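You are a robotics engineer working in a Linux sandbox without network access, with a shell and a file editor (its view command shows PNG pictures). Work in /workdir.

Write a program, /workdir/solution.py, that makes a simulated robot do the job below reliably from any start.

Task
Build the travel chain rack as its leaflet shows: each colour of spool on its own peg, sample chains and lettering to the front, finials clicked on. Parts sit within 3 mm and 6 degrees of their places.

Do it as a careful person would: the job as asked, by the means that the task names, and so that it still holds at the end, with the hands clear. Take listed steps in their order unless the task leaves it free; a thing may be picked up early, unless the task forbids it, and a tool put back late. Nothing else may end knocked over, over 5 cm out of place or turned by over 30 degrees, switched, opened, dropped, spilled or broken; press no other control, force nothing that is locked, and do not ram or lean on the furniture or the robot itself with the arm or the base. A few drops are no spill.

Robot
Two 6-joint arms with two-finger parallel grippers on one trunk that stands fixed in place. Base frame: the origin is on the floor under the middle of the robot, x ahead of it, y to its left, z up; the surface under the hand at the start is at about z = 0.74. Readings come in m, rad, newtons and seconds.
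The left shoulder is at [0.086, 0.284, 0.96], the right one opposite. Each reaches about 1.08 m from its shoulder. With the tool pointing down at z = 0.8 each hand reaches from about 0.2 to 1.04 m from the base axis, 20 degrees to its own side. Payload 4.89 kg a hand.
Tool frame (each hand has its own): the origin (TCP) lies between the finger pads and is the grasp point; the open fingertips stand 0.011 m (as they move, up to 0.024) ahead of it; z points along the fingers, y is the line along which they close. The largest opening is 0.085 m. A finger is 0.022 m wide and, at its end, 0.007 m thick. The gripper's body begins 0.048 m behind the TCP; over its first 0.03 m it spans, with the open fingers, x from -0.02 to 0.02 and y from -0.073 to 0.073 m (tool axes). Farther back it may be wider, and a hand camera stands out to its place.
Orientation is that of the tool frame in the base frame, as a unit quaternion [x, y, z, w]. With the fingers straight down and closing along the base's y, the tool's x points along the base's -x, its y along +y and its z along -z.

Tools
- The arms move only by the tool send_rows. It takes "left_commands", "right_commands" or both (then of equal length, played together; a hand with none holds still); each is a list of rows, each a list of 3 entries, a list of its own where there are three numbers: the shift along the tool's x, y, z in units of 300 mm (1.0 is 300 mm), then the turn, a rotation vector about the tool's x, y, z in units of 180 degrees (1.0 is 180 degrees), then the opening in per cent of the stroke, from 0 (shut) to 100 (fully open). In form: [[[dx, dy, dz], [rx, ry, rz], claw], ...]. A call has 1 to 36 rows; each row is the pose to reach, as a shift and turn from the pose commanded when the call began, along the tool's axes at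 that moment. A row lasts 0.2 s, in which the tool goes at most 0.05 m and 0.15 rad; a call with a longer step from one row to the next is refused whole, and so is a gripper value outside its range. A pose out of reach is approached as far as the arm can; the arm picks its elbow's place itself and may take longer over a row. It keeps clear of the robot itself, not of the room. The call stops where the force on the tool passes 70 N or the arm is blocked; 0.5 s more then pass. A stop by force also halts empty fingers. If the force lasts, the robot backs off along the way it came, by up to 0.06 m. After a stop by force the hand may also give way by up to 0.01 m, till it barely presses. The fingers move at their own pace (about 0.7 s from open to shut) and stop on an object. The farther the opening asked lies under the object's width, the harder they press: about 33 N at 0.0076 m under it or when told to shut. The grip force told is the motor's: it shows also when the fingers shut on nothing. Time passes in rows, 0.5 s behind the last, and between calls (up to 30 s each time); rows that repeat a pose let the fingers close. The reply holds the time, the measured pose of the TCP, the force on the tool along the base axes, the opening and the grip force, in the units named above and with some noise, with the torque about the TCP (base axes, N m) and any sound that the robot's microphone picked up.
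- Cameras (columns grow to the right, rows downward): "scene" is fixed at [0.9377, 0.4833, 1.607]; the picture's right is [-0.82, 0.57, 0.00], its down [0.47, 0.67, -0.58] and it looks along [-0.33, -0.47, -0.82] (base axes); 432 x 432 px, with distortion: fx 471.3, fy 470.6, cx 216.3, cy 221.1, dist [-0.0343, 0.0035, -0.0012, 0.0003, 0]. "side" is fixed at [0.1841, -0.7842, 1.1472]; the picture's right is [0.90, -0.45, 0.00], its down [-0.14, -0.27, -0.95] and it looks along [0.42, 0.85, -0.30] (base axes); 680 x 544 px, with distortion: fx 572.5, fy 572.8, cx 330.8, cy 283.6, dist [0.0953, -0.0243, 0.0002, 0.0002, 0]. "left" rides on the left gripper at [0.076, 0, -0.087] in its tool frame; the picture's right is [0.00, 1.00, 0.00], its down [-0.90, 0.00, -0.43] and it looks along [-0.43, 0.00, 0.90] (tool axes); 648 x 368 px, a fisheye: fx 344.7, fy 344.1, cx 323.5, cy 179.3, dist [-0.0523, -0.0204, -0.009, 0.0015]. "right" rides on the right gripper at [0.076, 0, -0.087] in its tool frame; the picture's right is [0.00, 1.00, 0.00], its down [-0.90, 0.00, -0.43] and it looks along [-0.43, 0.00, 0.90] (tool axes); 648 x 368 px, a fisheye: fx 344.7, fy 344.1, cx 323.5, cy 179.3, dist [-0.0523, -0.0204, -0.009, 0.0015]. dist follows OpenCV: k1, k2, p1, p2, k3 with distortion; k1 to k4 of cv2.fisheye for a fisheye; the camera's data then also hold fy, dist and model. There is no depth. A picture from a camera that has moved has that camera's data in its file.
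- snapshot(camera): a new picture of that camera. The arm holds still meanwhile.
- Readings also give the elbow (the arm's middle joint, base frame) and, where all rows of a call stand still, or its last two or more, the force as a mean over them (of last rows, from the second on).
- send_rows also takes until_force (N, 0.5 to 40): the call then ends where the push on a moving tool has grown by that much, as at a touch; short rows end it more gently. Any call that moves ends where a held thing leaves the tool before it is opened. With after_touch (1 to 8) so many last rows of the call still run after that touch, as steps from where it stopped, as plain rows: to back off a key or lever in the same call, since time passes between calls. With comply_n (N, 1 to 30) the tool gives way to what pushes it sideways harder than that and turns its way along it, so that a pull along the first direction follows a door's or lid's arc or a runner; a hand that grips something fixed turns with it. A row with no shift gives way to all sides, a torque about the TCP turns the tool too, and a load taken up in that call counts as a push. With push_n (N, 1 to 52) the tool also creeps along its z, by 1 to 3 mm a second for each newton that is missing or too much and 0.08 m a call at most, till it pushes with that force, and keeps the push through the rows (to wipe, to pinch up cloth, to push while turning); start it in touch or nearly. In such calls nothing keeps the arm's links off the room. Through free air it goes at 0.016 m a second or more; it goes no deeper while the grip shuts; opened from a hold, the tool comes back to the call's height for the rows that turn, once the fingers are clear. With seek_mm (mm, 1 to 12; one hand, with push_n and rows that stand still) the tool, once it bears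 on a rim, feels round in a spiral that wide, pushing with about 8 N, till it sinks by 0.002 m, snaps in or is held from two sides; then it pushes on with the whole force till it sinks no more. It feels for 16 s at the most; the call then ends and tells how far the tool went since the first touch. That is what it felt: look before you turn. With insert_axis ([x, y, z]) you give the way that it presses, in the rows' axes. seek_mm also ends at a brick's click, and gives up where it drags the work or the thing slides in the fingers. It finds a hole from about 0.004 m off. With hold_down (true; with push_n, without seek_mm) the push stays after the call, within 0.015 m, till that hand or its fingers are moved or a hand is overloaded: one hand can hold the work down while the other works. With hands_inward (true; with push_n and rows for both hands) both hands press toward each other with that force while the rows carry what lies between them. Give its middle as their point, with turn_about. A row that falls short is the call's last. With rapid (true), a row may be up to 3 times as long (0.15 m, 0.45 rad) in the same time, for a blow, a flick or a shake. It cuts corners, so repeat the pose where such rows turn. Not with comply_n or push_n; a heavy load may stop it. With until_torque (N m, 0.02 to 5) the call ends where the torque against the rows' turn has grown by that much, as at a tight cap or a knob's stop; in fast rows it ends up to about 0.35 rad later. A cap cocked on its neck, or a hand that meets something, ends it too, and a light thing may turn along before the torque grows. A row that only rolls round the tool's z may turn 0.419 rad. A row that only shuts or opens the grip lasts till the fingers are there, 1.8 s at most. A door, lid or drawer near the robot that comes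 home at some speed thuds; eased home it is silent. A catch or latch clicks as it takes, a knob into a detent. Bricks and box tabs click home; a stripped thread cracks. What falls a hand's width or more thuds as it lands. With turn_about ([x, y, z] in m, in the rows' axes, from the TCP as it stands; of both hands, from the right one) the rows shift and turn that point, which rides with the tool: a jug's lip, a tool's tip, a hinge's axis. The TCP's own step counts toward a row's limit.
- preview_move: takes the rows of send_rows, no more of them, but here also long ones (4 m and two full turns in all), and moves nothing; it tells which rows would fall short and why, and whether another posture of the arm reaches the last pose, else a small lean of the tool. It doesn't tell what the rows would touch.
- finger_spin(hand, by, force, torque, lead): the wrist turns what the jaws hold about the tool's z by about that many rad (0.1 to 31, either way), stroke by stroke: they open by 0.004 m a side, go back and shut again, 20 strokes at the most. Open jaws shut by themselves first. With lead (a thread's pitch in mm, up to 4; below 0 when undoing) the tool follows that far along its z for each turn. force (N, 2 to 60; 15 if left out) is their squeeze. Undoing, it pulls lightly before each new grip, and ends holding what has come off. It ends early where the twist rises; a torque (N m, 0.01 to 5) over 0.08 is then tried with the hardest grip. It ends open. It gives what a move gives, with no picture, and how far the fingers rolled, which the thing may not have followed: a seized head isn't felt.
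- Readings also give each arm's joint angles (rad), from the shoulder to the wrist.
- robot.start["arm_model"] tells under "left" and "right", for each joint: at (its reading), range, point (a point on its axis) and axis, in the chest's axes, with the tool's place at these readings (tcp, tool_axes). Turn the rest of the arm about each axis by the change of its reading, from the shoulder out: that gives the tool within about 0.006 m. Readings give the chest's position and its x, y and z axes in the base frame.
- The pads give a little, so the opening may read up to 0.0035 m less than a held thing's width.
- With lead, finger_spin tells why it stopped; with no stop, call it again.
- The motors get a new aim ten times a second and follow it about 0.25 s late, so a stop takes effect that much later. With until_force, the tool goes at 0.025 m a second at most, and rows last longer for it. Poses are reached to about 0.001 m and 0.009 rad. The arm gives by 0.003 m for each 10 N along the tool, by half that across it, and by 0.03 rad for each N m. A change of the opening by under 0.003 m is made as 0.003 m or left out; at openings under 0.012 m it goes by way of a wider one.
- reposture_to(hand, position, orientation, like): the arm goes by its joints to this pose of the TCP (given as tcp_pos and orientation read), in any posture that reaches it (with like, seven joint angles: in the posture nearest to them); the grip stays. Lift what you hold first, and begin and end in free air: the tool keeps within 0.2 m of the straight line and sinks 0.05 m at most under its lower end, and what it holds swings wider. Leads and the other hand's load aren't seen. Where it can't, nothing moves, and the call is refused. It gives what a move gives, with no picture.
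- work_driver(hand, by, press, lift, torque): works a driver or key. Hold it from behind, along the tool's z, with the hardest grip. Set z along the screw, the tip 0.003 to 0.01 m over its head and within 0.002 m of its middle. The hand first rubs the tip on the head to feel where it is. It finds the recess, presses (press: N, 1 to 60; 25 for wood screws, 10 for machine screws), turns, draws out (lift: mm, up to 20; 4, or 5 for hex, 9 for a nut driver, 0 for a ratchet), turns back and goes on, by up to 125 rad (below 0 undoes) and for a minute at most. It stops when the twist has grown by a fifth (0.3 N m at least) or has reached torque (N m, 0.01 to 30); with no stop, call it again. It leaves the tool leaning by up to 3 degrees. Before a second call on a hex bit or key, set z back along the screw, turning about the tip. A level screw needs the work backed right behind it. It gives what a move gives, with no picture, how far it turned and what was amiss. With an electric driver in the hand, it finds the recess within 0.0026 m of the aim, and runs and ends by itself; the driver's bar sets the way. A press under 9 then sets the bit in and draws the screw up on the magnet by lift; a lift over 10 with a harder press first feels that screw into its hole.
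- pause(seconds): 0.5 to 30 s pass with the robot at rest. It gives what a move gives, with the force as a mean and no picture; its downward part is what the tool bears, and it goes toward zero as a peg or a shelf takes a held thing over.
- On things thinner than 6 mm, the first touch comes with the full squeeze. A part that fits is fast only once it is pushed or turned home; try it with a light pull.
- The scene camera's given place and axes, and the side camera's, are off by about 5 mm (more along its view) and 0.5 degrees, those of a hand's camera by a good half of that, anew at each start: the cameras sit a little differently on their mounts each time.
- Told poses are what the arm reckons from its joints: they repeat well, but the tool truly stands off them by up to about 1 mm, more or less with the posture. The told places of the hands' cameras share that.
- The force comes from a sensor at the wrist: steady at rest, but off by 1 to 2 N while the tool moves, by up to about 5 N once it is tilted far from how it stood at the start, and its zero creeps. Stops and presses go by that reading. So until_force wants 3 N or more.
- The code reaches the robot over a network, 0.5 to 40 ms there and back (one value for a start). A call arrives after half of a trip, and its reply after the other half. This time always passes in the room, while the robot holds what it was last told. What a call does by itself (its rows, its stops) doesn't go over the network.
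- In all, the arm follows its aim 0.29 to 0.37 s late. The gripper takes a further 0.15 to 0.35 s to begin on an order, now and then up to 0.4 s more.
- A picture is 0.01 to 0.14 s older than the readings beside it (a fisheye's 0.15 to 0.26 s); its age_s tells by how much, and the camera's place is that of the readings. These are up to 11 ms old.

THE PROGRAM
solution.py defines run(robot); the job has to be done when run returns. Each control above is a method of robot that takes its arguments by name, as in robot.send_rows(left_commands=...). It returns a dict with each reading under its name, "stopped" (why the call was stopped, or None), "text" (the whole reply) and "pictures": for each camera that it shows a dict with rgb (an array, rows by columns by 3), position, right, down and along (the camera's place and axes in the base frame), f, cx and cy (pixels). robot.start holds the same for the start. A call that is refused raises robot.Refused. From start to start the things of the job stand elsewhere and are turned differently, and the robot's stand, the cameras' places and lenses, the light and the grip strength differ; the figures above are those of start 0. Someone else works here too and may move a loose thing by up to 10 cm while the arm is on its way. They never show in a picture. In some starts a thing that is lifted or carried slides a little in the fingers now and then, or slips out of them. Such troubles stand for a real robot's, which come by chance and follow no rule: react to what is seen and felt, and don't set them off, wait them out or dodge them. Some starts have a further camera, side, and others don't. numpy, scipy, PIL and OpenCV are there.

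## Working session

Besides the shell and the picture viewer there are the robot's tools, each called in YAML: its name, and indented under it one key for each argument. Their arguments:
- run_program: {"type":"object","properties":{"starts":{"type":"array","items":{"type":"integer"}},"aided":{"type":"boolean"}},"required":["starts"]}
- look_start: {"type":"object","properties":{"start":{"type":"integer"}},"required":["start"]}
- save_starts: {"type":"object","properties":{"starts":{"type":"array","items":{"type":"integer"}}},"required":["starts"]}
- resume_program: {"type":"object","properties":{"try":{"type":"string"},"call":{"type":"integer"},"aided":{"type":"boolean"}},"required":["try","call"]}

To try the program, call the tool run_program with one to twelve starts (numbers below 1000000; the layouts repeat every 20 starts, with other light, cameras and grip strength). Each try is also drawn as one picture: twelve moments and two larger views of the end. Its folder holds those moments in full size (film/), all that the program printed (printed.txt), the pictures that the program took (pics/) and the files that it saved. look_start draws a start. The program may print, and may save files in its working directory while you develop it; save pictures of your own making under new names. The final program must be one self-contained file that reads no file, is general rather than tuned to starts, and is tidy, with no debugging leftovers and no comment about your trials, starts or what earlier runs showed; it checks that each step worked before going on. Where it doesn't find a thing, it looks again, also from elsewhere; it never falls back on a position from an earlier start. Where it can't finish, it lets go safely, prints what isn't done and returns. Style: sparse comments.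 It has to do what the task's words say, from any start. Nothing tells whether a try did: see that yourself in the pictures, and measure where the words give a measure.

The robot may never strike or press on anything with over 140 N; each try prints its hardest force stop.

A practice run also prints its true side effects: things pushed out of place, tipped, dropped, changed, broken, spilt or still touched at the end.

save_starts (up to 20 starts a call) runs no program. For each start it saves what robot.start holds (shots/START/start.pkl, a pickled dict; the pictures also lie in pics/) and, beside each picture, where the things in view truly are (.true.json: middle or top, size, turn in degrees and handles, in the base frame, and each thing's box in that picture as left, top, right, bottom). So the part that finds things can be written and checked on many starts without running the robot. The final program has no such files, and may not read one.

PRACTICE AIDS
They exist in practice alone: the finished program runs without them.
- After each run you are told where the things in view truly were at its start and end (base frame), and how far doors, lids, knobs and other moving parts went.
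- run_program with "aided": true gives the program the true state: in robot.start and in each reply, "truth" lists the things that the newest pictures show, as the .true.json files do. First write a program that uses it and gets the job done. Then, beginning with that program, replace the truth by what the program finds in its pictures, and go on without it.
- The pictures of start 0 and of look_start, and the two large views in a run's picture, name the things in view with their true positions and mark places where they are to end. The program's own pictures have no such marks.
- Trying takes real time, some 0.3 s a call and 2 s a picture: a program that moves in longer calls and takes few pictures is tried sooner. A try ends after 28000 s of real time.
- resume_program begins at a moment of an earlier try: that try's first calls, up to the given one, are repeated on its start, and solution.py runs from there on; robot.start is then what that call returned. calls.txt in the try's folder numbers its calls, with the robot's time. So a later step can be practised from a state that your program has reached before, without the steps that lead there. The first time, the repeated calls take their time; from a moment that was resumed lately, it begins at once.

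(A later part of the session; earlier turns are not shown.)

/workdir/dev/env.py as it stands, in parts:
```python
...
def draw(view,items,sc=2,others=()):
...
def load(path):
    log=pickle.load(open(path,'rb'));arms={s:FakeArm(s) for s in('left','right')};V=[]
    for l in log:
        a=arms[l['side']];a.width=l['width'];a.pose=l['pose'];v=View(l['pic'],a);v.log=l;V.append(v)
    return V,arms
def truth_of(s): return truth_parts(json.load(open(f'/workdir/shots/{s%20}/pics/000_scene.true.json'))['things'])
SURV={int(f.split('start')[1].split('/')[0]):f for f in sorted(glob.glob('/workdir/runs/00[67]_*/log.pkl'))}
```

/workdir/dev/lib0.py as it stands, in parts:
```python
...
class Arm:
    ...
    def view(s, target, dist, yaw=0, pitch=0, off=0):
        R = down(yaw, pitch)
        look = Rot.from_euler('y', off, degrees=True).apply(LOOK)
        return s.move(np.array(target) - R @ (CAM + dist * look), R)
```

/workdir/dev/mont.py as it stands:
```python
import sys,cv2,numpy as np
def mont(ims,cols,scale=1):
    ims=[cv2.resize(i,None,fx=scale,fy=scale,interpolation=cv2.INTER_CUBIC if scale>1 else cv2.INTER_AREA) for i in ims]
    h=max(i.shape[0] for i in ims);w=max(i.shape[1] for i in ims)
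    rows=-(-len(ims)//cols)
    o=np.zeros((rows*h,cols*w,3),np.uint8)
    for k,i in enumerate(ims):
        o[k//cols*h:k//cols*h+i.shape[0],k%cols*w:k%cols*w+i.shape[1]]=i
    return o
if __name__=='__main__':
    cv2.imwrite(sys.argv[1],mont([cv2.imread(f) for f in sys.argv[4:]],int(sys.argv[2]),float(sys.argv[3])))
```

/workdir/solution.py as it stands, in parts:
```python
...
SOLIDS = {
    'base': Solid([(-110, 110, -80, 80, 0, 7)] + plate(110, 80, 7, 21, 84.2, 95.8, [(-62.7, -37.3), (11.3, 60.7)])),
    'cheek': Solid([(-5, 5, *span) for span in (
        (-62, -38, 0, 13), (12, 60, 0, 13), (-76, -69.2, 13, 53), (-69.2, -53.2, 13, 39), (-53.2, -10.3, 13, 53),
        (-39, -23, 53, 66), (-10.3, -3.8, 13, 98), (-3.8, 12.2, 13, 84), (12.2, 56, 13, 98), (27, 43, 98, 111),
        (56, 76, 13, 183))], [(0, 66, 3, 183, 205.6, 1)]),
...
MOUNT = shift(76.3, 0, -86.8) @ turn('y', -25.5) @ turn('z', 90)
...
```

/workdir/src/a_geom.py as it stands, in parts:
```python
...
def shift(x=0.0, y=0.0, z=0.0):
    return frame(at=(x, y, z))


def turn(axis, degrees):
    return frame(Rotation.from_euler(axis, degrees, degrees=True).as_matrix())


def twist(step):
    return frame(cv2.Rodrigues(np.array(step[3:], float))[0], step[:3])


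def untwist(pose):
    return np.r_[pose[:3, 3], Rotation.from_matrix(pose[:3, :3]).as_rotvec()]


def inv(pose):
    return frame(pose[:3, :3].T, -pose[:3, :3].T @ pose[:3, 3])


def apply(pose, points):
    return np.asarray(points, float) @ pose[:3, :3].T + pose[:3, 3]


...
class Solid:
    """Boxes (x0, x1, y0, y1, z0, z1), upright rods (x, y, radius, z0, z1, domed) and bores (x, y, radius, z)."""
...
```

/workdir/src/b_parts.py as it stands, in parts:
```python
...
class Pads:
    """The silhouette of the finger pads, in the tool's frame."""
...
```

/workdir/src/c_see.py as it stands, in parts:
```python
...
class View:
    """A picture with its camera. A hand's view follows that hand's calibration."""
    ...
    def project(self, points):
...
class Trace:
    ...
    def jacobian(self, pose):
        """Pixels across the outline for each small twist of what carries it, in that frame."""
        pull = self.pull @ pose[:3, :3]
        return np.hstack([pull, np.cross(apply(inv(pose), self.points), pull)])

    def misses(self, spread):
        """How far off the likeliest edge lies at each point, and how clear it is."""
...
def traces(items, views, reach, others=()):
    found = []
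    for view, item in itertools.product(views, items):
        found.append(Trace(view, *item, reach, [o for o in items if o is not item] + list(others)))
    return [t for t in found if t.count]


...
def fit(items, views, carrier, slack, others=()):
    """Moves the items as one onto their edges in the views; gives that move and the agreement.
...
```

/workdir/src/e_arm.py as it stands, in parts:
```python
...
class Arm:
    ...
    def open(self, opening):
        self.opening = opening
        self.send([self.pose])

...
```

```bash
cd /workdir && cat src/c_see.py src/e_arm.py && cat dev/env.py dev/cal1.py && tail -50 solution.py
```

```text
# ---------------------------------------------------------------- pictures and model fitting

class View:
    """A picture with its camera. A hand's view follows that hand's calibration."""

    def __init__(self, picture, arm=None):
        self.rgb = np.ascontiguousarray(picture['rgb'])
        self.soft = cv2.GaussianBlur(self.rgb.astype(np.float32), (0, 0), 0.6)
        self.focal = np.array([picture['f'], picture.get('fy', picture['f'])])
        self.centre = np.array([picture['cx'], picture['cy']])
        self.bend = np.array(picture.get('dist', np.zeros(5)), float)
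        self.fisheye = picture.get('model') == 'fisheye'
        axes = Rotation.from_matrix(np.array([picture[k] for k in ('right', 'down', 'along')]).T).as_matrix()
        self.told = frame(axes, 1000 * np.array(picture['position']))
        self.arm = arm
        if arm:
            self.width = arm.width
            self.hand = Solid(fingers(arm.width))
            self.tool = frame(axes @ MOUNT[:3, :3].T, arm.pose[:3, 3])

    @property
    def pose(self):
        return self.tool @ self.arm.mount if self.arm else self.told

    @property
    def eye(self):
        return self.pose[:3, 3]

    def project(self, points):
        q, k = apply(inv(self.pose), points), self.bend
        off = norm(q[..., :2]) + 1e-9
        angle = np.arctan2(off, q[..., 2])
        if self.fisheye:
            s = angle ** 2
            radius = np.where(angle < 1.2, angle * (1 + s * (k[0] + s * (k[1] + s * (k[2] + s * k[3])))), 9.0)
        else:
            t = np.tan(np.minimum(angle, 0.9))
            radius = np.where(angle < 0.9, t * (1 + t ** 2 * (k[0] + t ** 2 * k[1])), 9.0)
        return self.centre + self.focal * q[..., :2] * (radius / off)[..., None]

    def holds(self, pixels, rim=4):
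        inside = ((pixels > rim) & (pixels < np.array(self.rgb.shape[1::-1]) - 1 - rim)).all(-1)
        return inside & (norm((pixels - self.centre) / self.focal) < 0.92)

    def shows(self, points, others=()):
        seen, eye = self.holds(self.project(points)), self.eye
        for solid, pose in list(others) + ([(self.hand, self.tool)] if self.arm else []):
            back = inv(pose)
            seen[seen] = ~solid.hides(apply(back, points[seen]), apply(back, eye), 0.8)
        return seen

    def sample(self, pixels, image=None):
        flat = pixels.reshape(len(pixels), -1, 2).astype(np.float32)
        image = self.soft if image is None else image
        values = cv2.remap(image, flat[..., 0], flat[..., 1], cv2.INTER_CUBIC, borderMode=cv2.BORDER_REPLICATE)
        return values.reshape(pixels.shape[:-1] + image.shape[2:])


class Trace:
    """A solid's outline in one view, with the picture's edge strength across it."""
    STEP = 0.5

    def __init__(self, view, solid, pose, reach, others=()):
        self.view = view
        rows = solid.outline(apply(inv(pose), view.eye))
        self.local, points = rows[:, 0], apply(pose, rows[:, 0])
        ways = rows[:, 1:] @ pose[:3, :3].T
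        pixels = view.project(points)
        slope = (view.project(points[:, None] + 0.01 * np.eye(3)) - pixels[:, None]) / 0.01
        tangent = np.einsum('nk,nkp->np', ways[:, 0], slope)
        normal = unit(tangent)[:, ::-1] * (1, -1)
        pull = np.einsum('nkp,np->nk', slope, normal)
        keep = view.holds(pixels) if isinstance(solid, Pads) else view.shows(points, others)
        keep &= norm(tangent) > 0.25 * norm(pull)
        for face, other in ((2, 3), (3, 2)):
            # the two borders of a face seen nearly edge-on blur into one
            wide = np.abs((ways[:, face] * pull).sum(1))
            keep &= (wide > 3) | ((ways[:, other] * (view.eye - points)).sum(1) > 0)
        self.local, self.points, self.pixels = self.local[keep], points[keep], pixels[keep]
        self.normal, self.pull, self.count = normal[keep], pull[keep], keep.sum()
        self.rows = rows[keep]  #D
        if not self.count:
            return
        across = np.arange(-reach - 1, reach + 1.1, self.STEP)
        lines = self.pixels[:, None] + across[:, None] * self.normal[:, None]
        beside = unit(tangent[keep])[:, None, None] * np.array([-1.5, 0, 1.5])[:, None]
        colour = view.sample(lines[:, :, None] + beside).mean(2)
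        change = colour[:, 2:] - colour[:, :-2]
        grey = change.mean(-1, keepdims=True)
        self.grey = grey[..., 0]  #D
        level = ndimage.uniform_filter1d(colour[:, 1:-1].mean(-1), 41, axis=1, mode='nearest')
        self.strength = norm(grey + 2 * (change - grey)) / np.sqrt(level + 20)
        self.across = across[1:-1]

    def jacobian(self, pose):
        """Pixels across the outline for each small twist of what carries it, in that frame."""
        pull = self.pull @ pose[:3, :3]
        return np.hstack([pull, np.cross(apply(inv(pose), self.points), pull)])

    def misses(self, spread):
        """How far off the likeliest edge lies at each point, and how clear it is."""
        s = self.strength
        peak = (s[:, 1:-1] >= s[:, :-2]) & (s[:, 1:-1] > s[:, 2:])
        merit = peak * s[:, 1:-1] / (1 + (self.across[1:-1] / spread) ** 2)
        n, k = np.arange(self.count), merit.argmax(1) + 1
        a, b, c = s[n, k - 1], s[n, k], s[n, k + 1]
        miss = self.across[k] + self.STEP * np.clip((c - a) / (2 * (2 * b - a - c) + 1e-9), -1, 1)
        return miss, peak.any(1) * clarity(b)


def clarity(strength):
    return strength ** 4 / (strength ** 4 + 0.7 ** 4)


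def traces(items, views, reach, others=()):
    found = []
    for view, item in itertools.product(views, items):
        found.append(Trace(view, *item, reach, [o for o in items if o is not item] + list(others)))
    return [t for t in found if t.count]


def agreement(found, least=12):
    """The share of the outline that lies on clear edges."""
    hits = [clear * (np.abs(miss) < 1.1) for miss, clear in (t.misses(1.5) for t in found)]
    return sum(h.sum() for h in hits) / max(sum(map(len, hits)), least)


def sweep(found, carrier, slack):
    """The twist within the slack that puts most of the outline on edges."""
    jacobian = np.concatenate([t.jacobian(carrier) for t in found])
    merit = np.concatenate([t.strength / (t.strength + 2) for t in found])
    keep = slice(None, None, len(merit) // 500 + 1)
    jacobian, merit = jacobian[keep], merit[keep]
    wide = slack * np.percentile(np.abs(jacobian), 80, axis=0)
    counts = (wide / 1.2).astype(int)
    while np.prod(2.0 * counts + 1) > 12000:
        counts[counts.argmax()] -= 1
    steps = grid(*[np.linspace(-s, s, 2 * n + 1) * (n > 0) for s, n in zip(slack, counts)])
    index = np.rint((steps @ jacobian.T - found[0].across[0]) / Trace.STEP).astype(int)
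    total = merit[np.arange(len(merit)), np.clip(index, 0, merit.shape[1] - 1)].mean(1)
    return steps[np.argmax(total * (1 - 0.03 * ((steps / slack) ** 2).sum(1)))]


def fit(items, views, carrier, slack, others=()):
    """Moves the items as one onto their edges in the views; gives that move and the agreement.

    The slack is how far they may be off, along (mm) and about (degrees) the carrier's axes."""
    slack = np.r_[slack[:3], np.radians(slack[3:])] + 1e-6
    step = np.zeros(6)

    def traced(reach):
        here = carrier @ twist(step)
        return here, traces([(solid, here @ inv(carrier) @ pose) for solid, pose in items], views, reach, others)

    here, found = traced(3)
    if found:
        reach = max(np.percentile(norm(t.jacobian(here) * slack), 90) for t in found)
        if reach > 2:
            step = sweep(traced(min(int(1.3 * reach) + 2, 45))[1], here, slack)
    for spread in (3, 2, 1.5):
        here, found = traced(4)
        if not found:
            return np.eye(4), 0.0
        jacobian = np.concatenate([t.jacobian(here) for t in found])
        miss, clear = np.concatenate([t.misses(spread) for t in found], axis=1)
        more = np.zeros(6)
        for _ in range(4):
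            weight = clear / (1 + ((miss - jacobian @ more) * 2.5 / spread) ** 2)
            stiff = jacobian.T @ (jacobian * weight[:, None]) + np.diag(4 / slack ** 2)
            more = np.linalg.solve(stiff, jacobian.T @ (weight * miss) - 4 * step / slack ** 2)
        step = untwist(twist(step) @ twist(more))
    here, found = traced(3)
    return here @ inv(carrier), agreement(found)


def calibrate(arm, views, groups, others):
    """Finds how the camera sits on the hand, from the finger pads and from rigid groups seen in many views."""
    for slack in ((9, 9, 14, 0, 0, 0), (2, 2, 4, 0, 0, 1.5)):
        steps = []
        for view in views:
            carrier = frame(view.pose[:3, :3], view.tool[:3, 3])
            move, _ = fit([(Pads(view.width), view.tool)], [view], carrier, slack)
            steps.append(untwist(inv(view.tool) @ inv(move) @ view.tool))
        arm.mount = twist(np.median(steps, 0)) @ arm.mount
    moves = [np.eye(4) for _ in groups]
    loose = np.r_[[3.0] * 3, [0.0003] * 3, np.tile([5, 5, 0.01, 1e-5, 1e-5, 0.05], len(groups)), 3.0]
    for reach, spread in ((6, 4), (4, 2.5), (3, 1.5), (3, 1.5)):
        placed = [[(solid, move @ pose) for solid, pose in group] for group, move in zip(groups, moves)]
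        carriers = [shift(*group[0][1][:3, 3]) for group in placed]
        stiff, push = np.diag(loose ** -2), np.zeros(len(loose))
        push[:6] = -untwist(inv(MOUNT) @ arm.mount) / loose[:6] ** 2
        found = [(None, Trace(view, Pads(view.width), view.tool, reach)) for view in views]
        for k, group in enumerate(placed):
            rest = [item for other in placed if other is not group for item in other] + others
            found += [(k, t) for t in traces(group, views, reach, rest)]
        for k, t in found:
            miss, clear = t.misses(spread)
            weight = clear / (1 + (miss * 2.5 / spread) ** 2) * (100 if k is None else 1)
            jacobian = np.zeros((t.count, len(loose)))
            jacobian[:, :6] = -t.jacobian(t.view.pose)
            if k is not None:
                jacobian[:, 6 + 6 * k:12 + 6 * k] = t.jacobian(carriers[k])
                jacobian[:, -1] = t.pull[:, 2]
            stiff += jacobian.T @ (jacobian * weight[:, None])
            push += jacobian.T @ (weight * miss)
        step = np.linalg.solve(stiff, push)
        arm.mount = arm.mount @ twist(step[:6])
        for k, carrier in enumerate(carriers):
            level = step[6 + 6 * k:12 + 6 * k] * (1, 1, 0, 0, 0, 1) + (0, 0, step[-1], 0, 0, 0)
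            moves[k] = carrier @ twist(level) @ inv(carrier) @ moves[k]
    return moves


# ---------------------------------------------------------------- arms

def tool_down(at, yaw=0.0, lean=0.0):
    """A tool pose whose camera looks toward yaw; lean swings the fingers that way."""
    return shift(*at) @ turn('z', yaw) @ turn('y', 180 - lean)


class Arm:
    LINKS, WRIST, SIDESTEP, LENGTH = (425.0, 392.0), 100.0, 134.0, 242.0

    def __init__(self, robot, side):
        self.robot, self.side = robot, side
        self.outward = 1 if side == 'left' else -1
        self.mount = MOUNT.copy()
        self.root = 1000 * (np.array(robot.start['chest position']) + (0.06, 0.42 * self.outward, 0))
        self.read(robot.start)
        self.opening = self.width

    def read(self, reply):
        def told(name):
            return np.array(reply[f'{self.side}_{name}'], float)
        self.pose = frame(Rotation.from_quat(told('orientation')).as_matrix(), 1000 * told('tcp_pos'))
        self.width = 1000 * float(told('gripper_width'))
        self.force = told('mean force' if f'{self.side}_mean force' in reply else 'wrist_force')
        self.reply = reply

    def plane(self, wrist):
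        """The way out along the arm and the way across it."""
        flat = (wrist - self.root)[:2]
        angle = np.arctan2(flat[1], flat[0]) + self.outward * np.arcsin(min(1, self.SIDESTEP / norm(flat)))
        return np.array([np.cos(angle), np.sin(angle), 0]), np.array([-np.sin(angle), np.cos(angle), 0])

    def stance(self, tool):
        """Wrist centre, finger direction and roll: straight lines in these stay within the joints' ranges."""
        z = tool[:3, 2]
        wrist = tool[:3, 3] - self.LENGTH * z
        ahead = unit(np.cross(z, self.plane(wrist)[1]))
        return np.r_[wrist, z, np.arctan2(-tool[:3, 0] @ np.cross(z, ahead), -tool[:3, 0] @ ahead)]

    def tool_at(self, stance):
        z = unit(stance[3:6])
        ahead = unit(np.cross(z, self.plane(stance[:3])[1]))
        x = -np.cos(stance[6]) * ahead - np.sin(stance[6]) * np.cross(z, ahead)
        return frame(np.array([x, np.cross(z, x), z]).T, stance[:3] + self.LENGTH * z)

    def between(self, a, b, step=45.0, swing=8.0):
        start, end = self.stance(a), self.stance(b)
        count = 1
        while True:
            poses = [self.tool_at(start + (end - start) * k / count) for k in range(count + 1)]
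            excess = np.max([np.divide(apart(p, q), (step, swing)) for p, q in zip(poses, poses[1:])])
            if excess <= 1:
                return poses[1:]
            count = int(np.ceil(count * excess))

    def send(self, poses, origin=None, **options):
        """Plays the poses as rows; tells whether all of them ran."""
        origin = self.pose if origin is None else origin
        claw = float(np.clip(self.opening / 0.853, 0, 100))
        for first in range(0, len(poses), 36):
            batch = poses[first:first + 36]
            steps = [untwist(inv(origin) @ pose) for pose in batch]
            rows = [[(s[:3] / 300).tolist(), (s[3:] / np.pi).tolist(), claw] for s in steps]
            self.read(self.robot.send_rows(**{f'{self.side}_commands': rows}, **options))
            if self.reply['stopped']:
                return False
            origin = batch[-1]
        return True

    def go(self, *stops, step=45.0, **options):
        stops = [self.pose, *stops]
        return self.send([p for a, b in zip(stops, stops[1:]) for p in self.between(a, b, step)], **options)

    def open(self, opening):
        self.opening = opening
        self.send([self.pose])

    def look(self):
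        return View(self.robot.snapshot(camera=self.side)['pictures'][self.side], self)


import glob,sys,pickle,json,time,os
sys.path.insert(0,'/workdir/dev')
from mont import mont
for f in sorted(glob.glob('/workdir/src/*.py')):
    exec(compile(open(f).read(),f,'exec'))
np.set_printoptions(precision=2,suppress=True,linewidth=170)
if 'MOUNT' not in globals():
    MOUNT = shift(76,0,-85.2) @ turn('y',-25.5) @ turn('z',90)
class FakeArm:
    def __init__(s,side): s.mount=MOUNT.copy(); s.side=side
def draw(view,items,sc=2,others=()):
    im=cv2.resize(view.rgb[...,::-1],None,fx=sc,fy=sc,interpolation=cv2.INTER_CUBIC)
    for solid,pose in items:
        t=Trace(view,solid,pose,3,[o for o in others if o[1] is not pose])
        if not t.count: continue
        m,w=t.misses(1.5)
        for p,mm,ww in zip(t.pixels,m,w):
            q=(p+.5)*sc-.5
            cv2.circle(im,(int(q[0]*16),int(q[1]*16)),16,(0,255,0) if abs(mm)<.8 and ww>.5 else (0,0,255),-1,cv2.LINE_AA,4)
    return cv2.rotate(im,cv2.ROTATE_180) if view.fisheye else im
KIND={'travel':'base','stepped':'cheek','peg':'shelf','velvet':'bar','grooved':'rail'}
def truth_parts(things):
    out=[]
    for t in things:
        w=t['name'].split()[0];k=KIND.get(w,'spool')
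        out.append([k,shift(t['centre'][0]*1e3,t['centre'][1]*1e3,t['foot_top_z'][0]*1e3)@turn('z',t['yaw']),w if k=='spool' else k])
    return out
def load(path):
    log=pickle.load(open(path,'rb'));arms={s:FakeArm(s) for s in('left','right')};V=[]
    for l in log:
        a=arms[l['side']];a.width=l['width'];a.pose=l['pose'];v=View(l['pic'],a);v.log=l;V.append(v)
    return V,arms
def truth_of(s): return truth_parts(json.load(open(f'/workdir/shots/{s%20}/pics/000_scene.true.json'))['things'])
SURV={int(f.split('start')[1].split('/')[0]):f for f in sorted(glob.glob('/workdir/runs/00[67]_*/log.pkl'))}
from env import *
out={}
for s,f in SURV.items():
    V,arms=load(f);P=truth_of(s);t0=time.time()
    ch=[p for p in P if p[0]=='cheek'];st=ch[0][1].copy();st[:3,3]=(ch[0][1][:3,3]+ch[1][1][:3,3])/2;st[2,3]=740
    P+=[['stand',st,'stand'],['sign',st@shift(0,-103.1,10),'sign']]
    for side,arm in arms.items():
        vs=[v for v in V if v.arm is arm]
        mv=calibrate(arm,vs,[[(SOLIDS[k],p)] for k,p,_ in P],[])
        d=np.array([(m@p[1])[:3,3]-p[1][:3,3] for m,p in zip(mv,P)])
        print(s,side[0],untwist(inv(MOUNT)@arm.mount)*[1,1,1,57,57,57],np.median(d,0),np.median(np.abs(d-np.median(d,0)),0)[:2],round(agreement([Trace(v,Pads(v.width),v.tool,3) for v in vs]),2))
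        out[s,side]=(arm.mount,[[p[0],m@p[1],p[2]] for m,p in zip(mv,P)])
pickle.dump(out,open('v/cal1.pkl','wb'))
            poses = [self.tool_at(start + (end - start) * k / count) for k in range(count + 1)]
            excess = np.max([np.divide(apart(p, q), (step, swing)) for p, q in zip(poses, poses[1:])])
            if excess <= 1:
                return poses[1:]
            count = int(np.ceil(count * excess))

    def send(self, poses, origin=None, **options):
        """Plays the poses as rows; tells whether all of them ran."""
        origin = self.pose if origin is None else origin
        claw = float(np.clip(self.opening / 0.853, 0, 100))
        for first in range(0, len(poses), 36):
            batch = poses[first:first + 36]
            steps = [untwist(inv(origin) @ pose) for pose in batch]
            rows = [[(s[:3] / 300).tolist(), (s[3:] / np.pi).tolist(), claw] for s in steps]
            self.read(self.robot.send_rows(**{f'{self.side}_commands': rows}, **options))
            if self.reply['stopped']:
                return False
            origin = batch[-1]
        return True

    def go(self, *stops, step=45.0, **options):
        stops = [self.pose, *stops]
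        return self.send([p for a, b in zip(stops, stops[1:]) for p in self.between(a, b, step)], **options)

    def open(self, opening):
        self.opening = opening
        self.send([self.pose])

    def look(self):
        return View(self.robot.snapshot(camera=self.side)['pictures'][self.side], self)


def run(robot):
    import pickle,time
    t0=time.time()
    L,R=Arm(robot,'left'),Arm(robot,'right')
    log=[]
    def snap(A,tag):
        p=robot.snapshot(camera=A.side)['pictures'][A.side]
        log.append(dict(tag=tag,pic=p,pose=A.pose,width=A.width,side=A.side,q=A.reply[A.side+'_joint angles'],st=A.stance(A.pose)))
    for A,tour in ((L,[(680,380,1070,-90,0),(690,300,1070,0,-5),(600,230,1060,50,-5),(480,280,1050,0,-15)]),
        (R,[(700,-200,1060,90,0),(650,-60,1060,0,-10),(480,-30,1050,0,-15),(430,-270,1050,0,-15),(600,-330,1050,0,-15),(790,-330,1070,0,0),(760,-220,1070,-90,-10)])):
        A.opening=85.3
        for k,(x,y,z,yaw,lean) in enumerate(tour):
            T=tool_down((x,y,z),yaw,lean)
            A.go(*([shift(z=max(0,1060-A.pose[2,3]))@A.pose] if k==0 else []),T)
            if apart(A.pose,T)[0]>3: print(A.side,k,apart(A.pose,T),A.reply['stopped'])
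            snap(A,'survey')
        if A is L: A.go(tool_down((330,620,1100)))
    pickle.dump(log,open('log.pkl','wb')); print(round(time.time()-t0))
```

```bash
cd /workdir && export OMP_NUM_THREADS=1 && cat dev/show.py dev/mont.py && python dev/show.py runs/007_start3/log.pkl v/a.png 3 1 0 1 2 3 4 5 6 7 8 9 10 2>&1 | tail -3; ls v
```

```text
import sys,pickle,cv2
sys.path.insert(0,'dev')
from mont import mont
log=pickle.load(open(sys.argv[1],'rb'))
out=sys.argv[2];cols=int(sys.argv[3]);sc=float(sys.argv[4])
ims=[]
for i in map(int,sys.argv[5:]):
    im=cv2.rotate(log[i]['pic']['rgb'][...,::-1].copy(),cv2.ROTATE_180)
    cv2.putText(im,f"{i} {log[i]['tag']}",(5,15),0,.5,(0,255,255),1)
    ims.append(im)
cv2.imwrite(out,mont(ims,cols,sc))
import sys,cv2,numpy as np
def mont(ims,cols,scale=1):
    ims=[cv2.resize(i,None,fx=scale,fy=scale,interpolation=cv2.INTER_CUBIC if scale>1 else cv2.INTER_AREA) for i in ims]
    h=max(i.shape[0] for i in ims);w=max(i.shape[1] for i in ims)
    rows=-(-len(ims)//cols)
    o=np.zeros((rows*h,cols*w,3),np.uint8)
    for k,i in enumerate(ims):
        o[k//cols*h:k//cols*h+i.shape[0],k%cols*w:k%cols*w+i.shape[1]]=i
    return o
if __name__=='__main__':
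    cv2.imwrite(sys.argv[1],mont([cv2.imread(f) for f in sys.argv[4:]],int(sys.argv[2]),float(sys.argv[3])))
a.png
all.txt
b.png
ba0.pkl
cal1.pkl
m.png
```

View /workdir/start0/pics/000_scene.png

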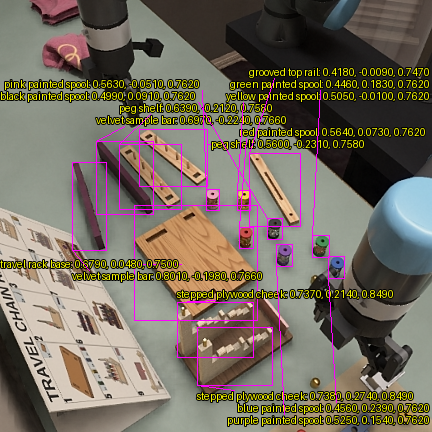

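View /workdir/v/a.png

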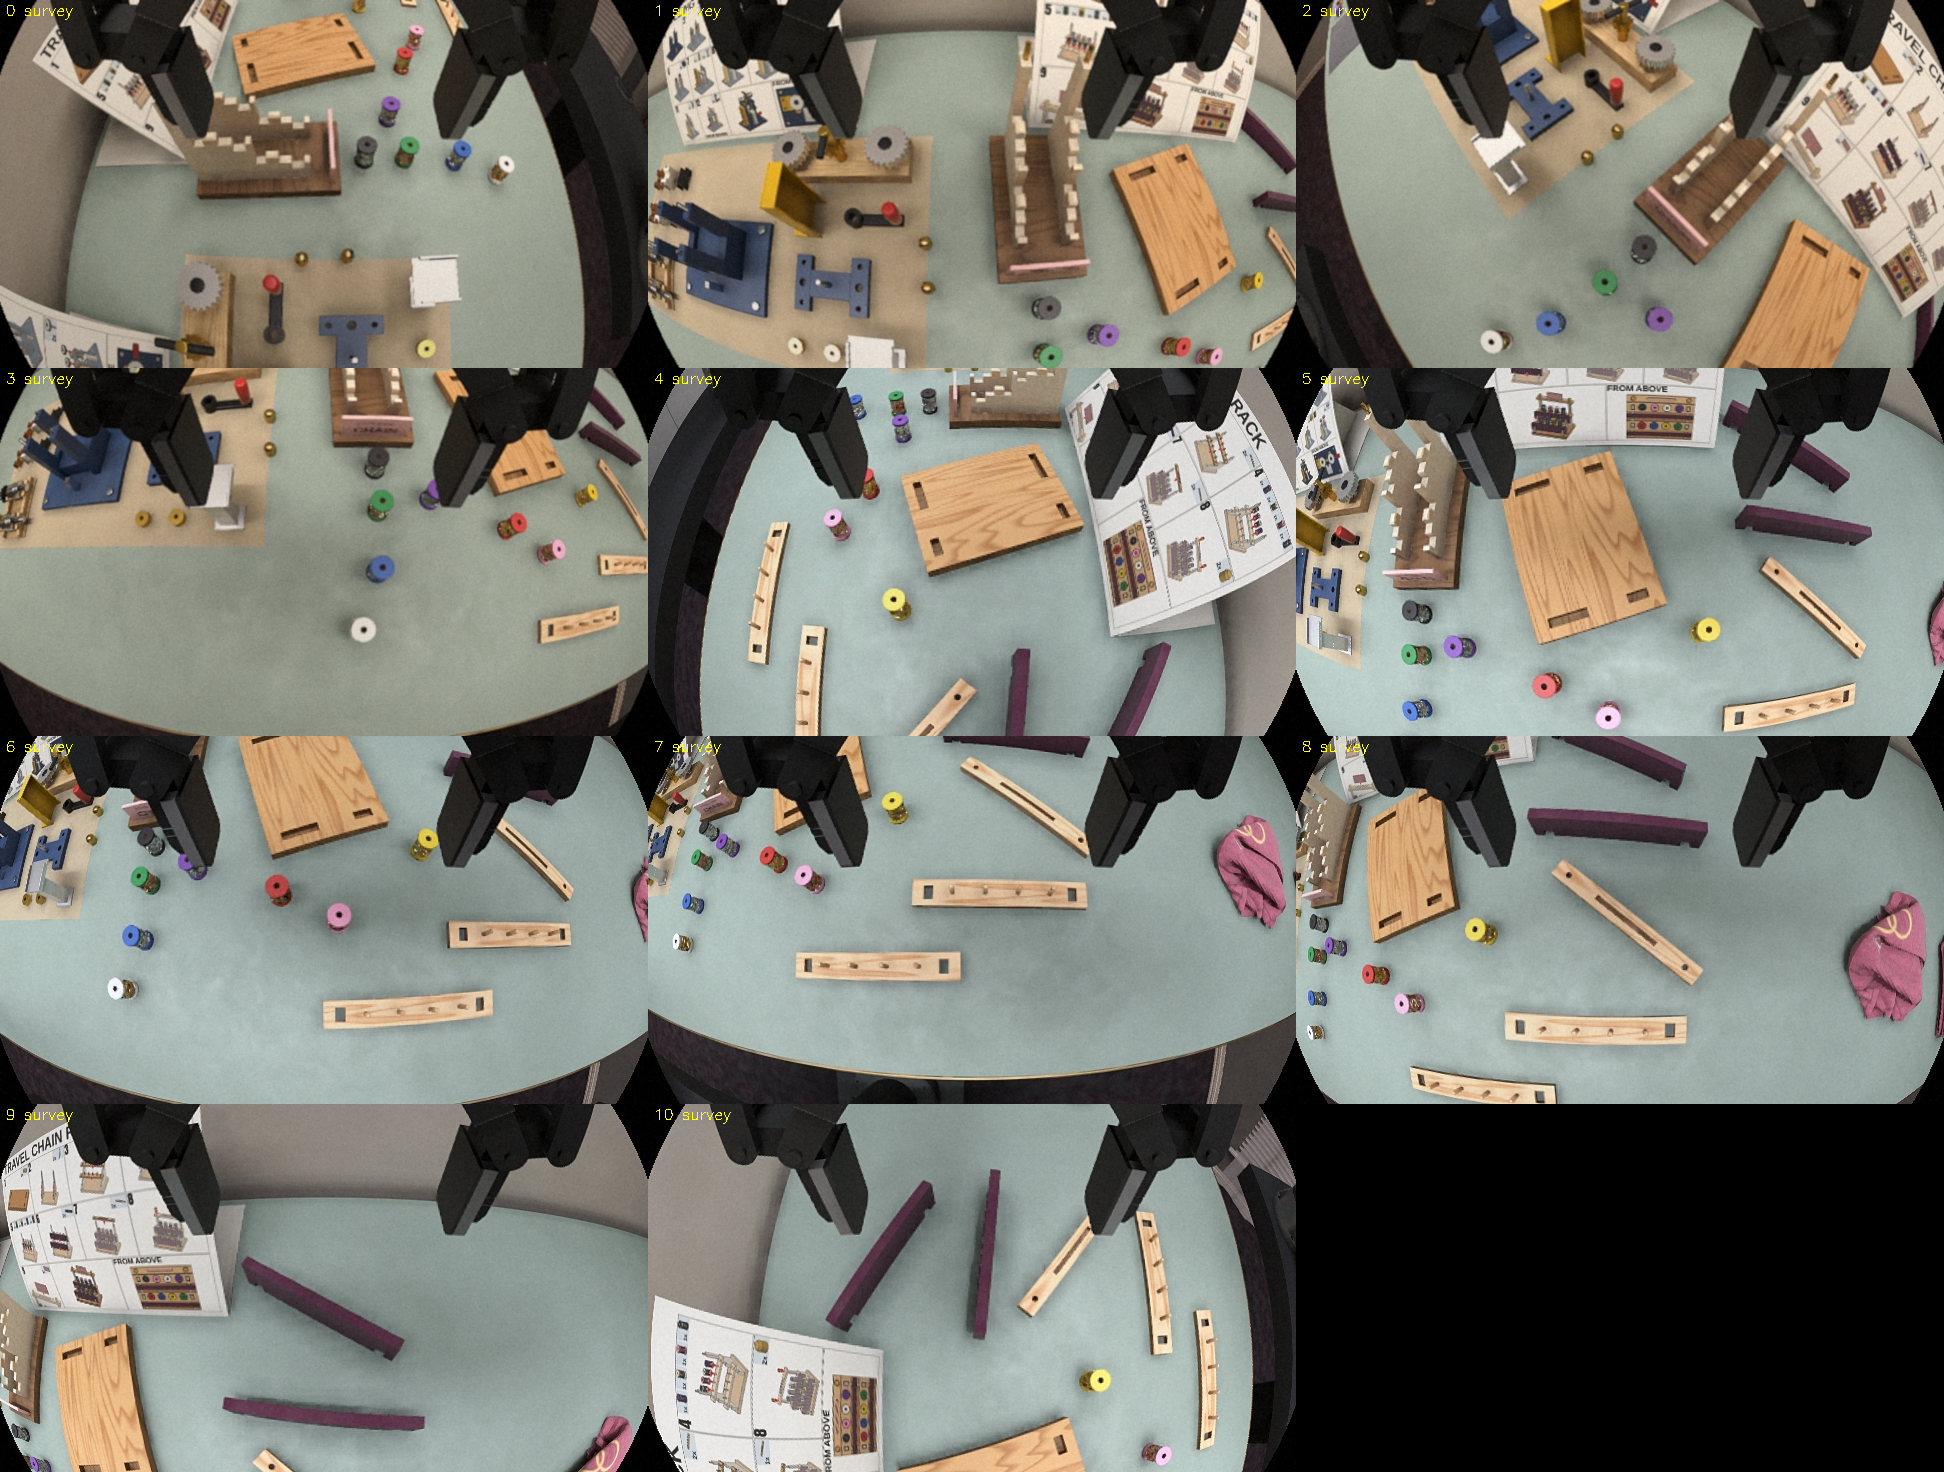

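```bash
cd /workdir && export OMP_NUM_THREADS=1 && cat > dev/cal2.py <<'E'
from env import *
# joint LS with truth-fixed heights; free pad params: half, tip, gap(not used), to see the pad bias
C=pickle.load(open('v/cal1.pkl','rb'))
rows=[]
for s,f in SURV.items():
    V,arms=load(f);T=truth_of(s)
    for side,arm in arms.items():
        arm.mount=C[s,side][0].copy();P=C[s,side][1]
        views=[v for v in V if v.arm is arm]
        items=[(SOLIDS[k],p) for k,p,_ in T]
        others=[(SOLIDS[k],p) for k,p,_ in P[len(T):]]
        off=np.zeros(3);pad=np.zeros(3)
        loose=np.r_[[5.]*3,[.005]*3,[1,1,1e-3],[1e-3,1e-3,1e-3]]
        for it,(reach,spread) in enumerate(((6,4),(4,2.5),(3,1.5),(3,1.5),(3,1.5))):
            A=np.diag(loose**-2.);b=np.zeros(12)
            its=[(so,shift(*off)@p) for so,p in items]
            for t in traces(its,views,reach,others):
                m,c=t.misses(spread);w=c/(1+(m*2.5/spread)**2)
                J=np.zeros((t.count,12));J[:,:6]=-t.jacobian(t.view.pose);J[:,6:9]=t.pull
                A+=J.T@(J*w[:,None]);b+=J.T@(w*m)
            st=np.linalg.solve(A,b);arm.mount=arm.mount@twist(st[:6]);off+=st[6:9]
        d=[]
        for v in views:
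            mv,ag=fit([(Pads(v.width),v.tool)],[v],v.tool,(3,3,5,0,0,0));d.append(untwist(inv(v.tool)@mv@v.tool)[:3])
        d=np.median(d,0)
        print(s,side[0],untwist(inv(MOUNT)@arm.mount)*[1,1,1,57,57,57],off[:2],'pad',d,round(np.mean([v.width for v in views]),2))
        rows.append(np.r_[untwist(inv(MOUNT)@arm.mount)*[1,1,1,57,57,57],off[:2],d])
print(np.mean(rows,0));print(np.std(rows,0))
E
PYTHONPATH=dev python dev/cal2.py
```

```text
Traceback (most recent call last):
  File "/workdir/dev/cal2.py", line 1, in <module>
    from env import *
  File "/workdir/dev/env.py", line 3, in <module>
    from mont import mont
  File "/workdir/dev/mont.py", line 1, in <module>
    import sys,cv2,numpy as np
ModuleNotFoundError: No module named 'cv2'
```

```bash
cd /workdir && export OMP_NUM_THREADS=1 && echo $PYTHONPATH && python dev/cal2.py
```

```text
13 l [-2.13 -0.1   4.45 -0.12  0.15  0.04] [-1.13  0.37] pad [ 0.89  0.59 -2.01] 85.2
13 r [ 2.44  0.28  4.26 -0.03 -0.04  0.06] [-0.77 -0.45] pad [ 0.48  0.22 -0.56] 85.2
15 l [ 0.97  0.11 -0.23 -0.01  0.19  0.46] [-1.05 -1.94] pad [ 1.93 -1.78 -2.88] 85.1
15 r [ 3.8   5.06  0.93  0.45 -0.38 -0.08] [-0.62 -0.28] pad [-2.1   1.17 -2.1 ] 85.1
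16 l [-2.98  0.73  8.79  0.17  0.18  0.26] [-0.39 -1.01] pad [ 0.88 -1.42 -2.13] 85.2
16 r [ 1.88  2.54  3.99  0.07  0.29 -0.55] [0.16 0.53] pad [-0.96  0.83 -0.67] 85.2
2 l [-0.08 -3.93  2.94 -0.1   0.12  0.06] [-0.8   0.65] pad [ 1.15  1.1  -0.44] 85.3
2 r [-1.32 -2.97 -7.84 -0.23  0.22 -0.27] [-0.94  0.03] pad [1.49 0.5  0.01] 85.3
4 l [ 0.16 -1.38 -3.65  0.01 -0.06  0.05] [0.3  0.24] pad [ 1.72  0.64 -1.8 ] 85.3
4 r [ 2.38  3.29 -2.12 -0.02 -0.16 -0.32] [-1.13  0.67] pad [ 0.65  1.8  -0.69] 85.3
9 l [ 4.79 -3.3   0.84 -0.19 -0.27  0.55] [-1.46 -0.39] pad [ 2.41  0.8  -0.39] 85.1
9 r [ 0.03  2.98 -1.11  0.3   0.17 -0.26] [0.12 0.78] pad [-1.34  1.08 -0.69] 85.1
10 l [ 0.31 -3.78 -8.82 -0.21 -0.05  0.26] [1.01 0.38] pad [ 1.18 -0.11 -1.42] 85.1
10 r [-1.3  -1.57  9.   -0.04  0.07 -0.04] [ 0.37 -0.06] pad [ 0.    0.18 -0.16] 85.1
12 l [ 2.56  0.32  4.16 -0.3   0.36  0.03] [-0.88  0.38] pad [ 0.08  0.57 -0.67] 85.3
12 r [ 4.2   2.76  0.52  0.11 -0.25 -0.25] [-0.03  0.36] pad [-0.96  1.85 -0.91] 85.3
17 l [ 0.01 -2.59  2.43 -0.46 -0.06  0.  ] [-0.73 -0.46] pad [ 2.33  0.94 -1.53] 85.1
17 r [ 0.24 -2.29  3.08 -0.14  0.29 -0.34] [-0.93 -0.25] pad [ 0.88 -0.65 -1.03] 85.1
18 l [-1.57  0.16 -2.38 -0.27  0.2   0.25] [-1.53 -0.42] pad [ 1.94 -0.23 -2.17] 85.1
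18 r [ 2.23 -1.15  0.57 -0.23 -0.1   0.31] [-1.04  1.04] pad [-0.35  0.56 -0.45] 85.1
3 l [-0.99  1.04 -2.53  0.12  0.03 -0.2 ] [-0.23 -0.79] pad [ 0.8  -0.68 -1.28] 85.3
3 r [ 2.29 -2.02 -2.68 -0.12 -0.08  0.09] [-0.42 -0.58] pad [-0.07  0.11 -0.52] 85.3
[ 0.81 -0.26  0.66 -0.06  0.04  0.01 -0.55 -0.05  0.59  0.37 -1.11]
[2.07 2.44 4.39 0.2  0.19 0.27 0.63 0.68 1.18 0.89 0.76]
```

```bash
cd /workdir && export OMP_NUM_THREADS=1 && cat > dev/leaf.py <<'E'
from env import *
from scipy.optimize import least_squares
C=pickle.load(open('v/cal1.pkl','rb'))
V,arms=load(SURV[3])
for s in arms: arms[s].mount=C[3,s][0]
def px(k,x,y): return np.array([647-(x-648*(k%3)),367-(y-368*(k//3))])
obs=[(4,1110,632,1,0),(9,228,1316,1,0),(5,1716,446,1,0),(10,882,1351,1,0),(1,1033,127,-1,0),(0,35,58,-1,1),(10,655,1296,1,1)]
def pose(p): return shift(p[0],p[1],p[2])@turn('z',p[3])@turn('x',-p[4])
def res(p): return np.concatenate([V[k].project(apply(pose(p),[a*p[5]/2,0,b*p[6]]))-px(k,x,y) for k,x,y,a,b in obs])
r=least_squares(res,[880,0,742,-90,25,445,310]);print(r.x,r.fun)
S=Solid([(-r.x[5]/2,r.x[5]/2,0,3,0,r.x[6])])
st=pickle.load(open('shots/3/start.pkl','rb'))
W=[View(st['pictures'][c]) for c in st['pictures'] if c in('scene','side')]
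cv2.imwrite('v/a.png',mont([draw(v,[(S,pose(r.x))],1) for v in [V[0],V[4],V[9],V[10]]+W],3))
E
python dev/leaf.py
```

```text
[870.03   7.18 751.68 -89.95  31.08 412.24 295.65] [-0.7  -3.16  2.47  0.74  1.5   0.08 -1.19  0.97  0.04  0.09  0.56  0.39 -0.3  -0.51]
```

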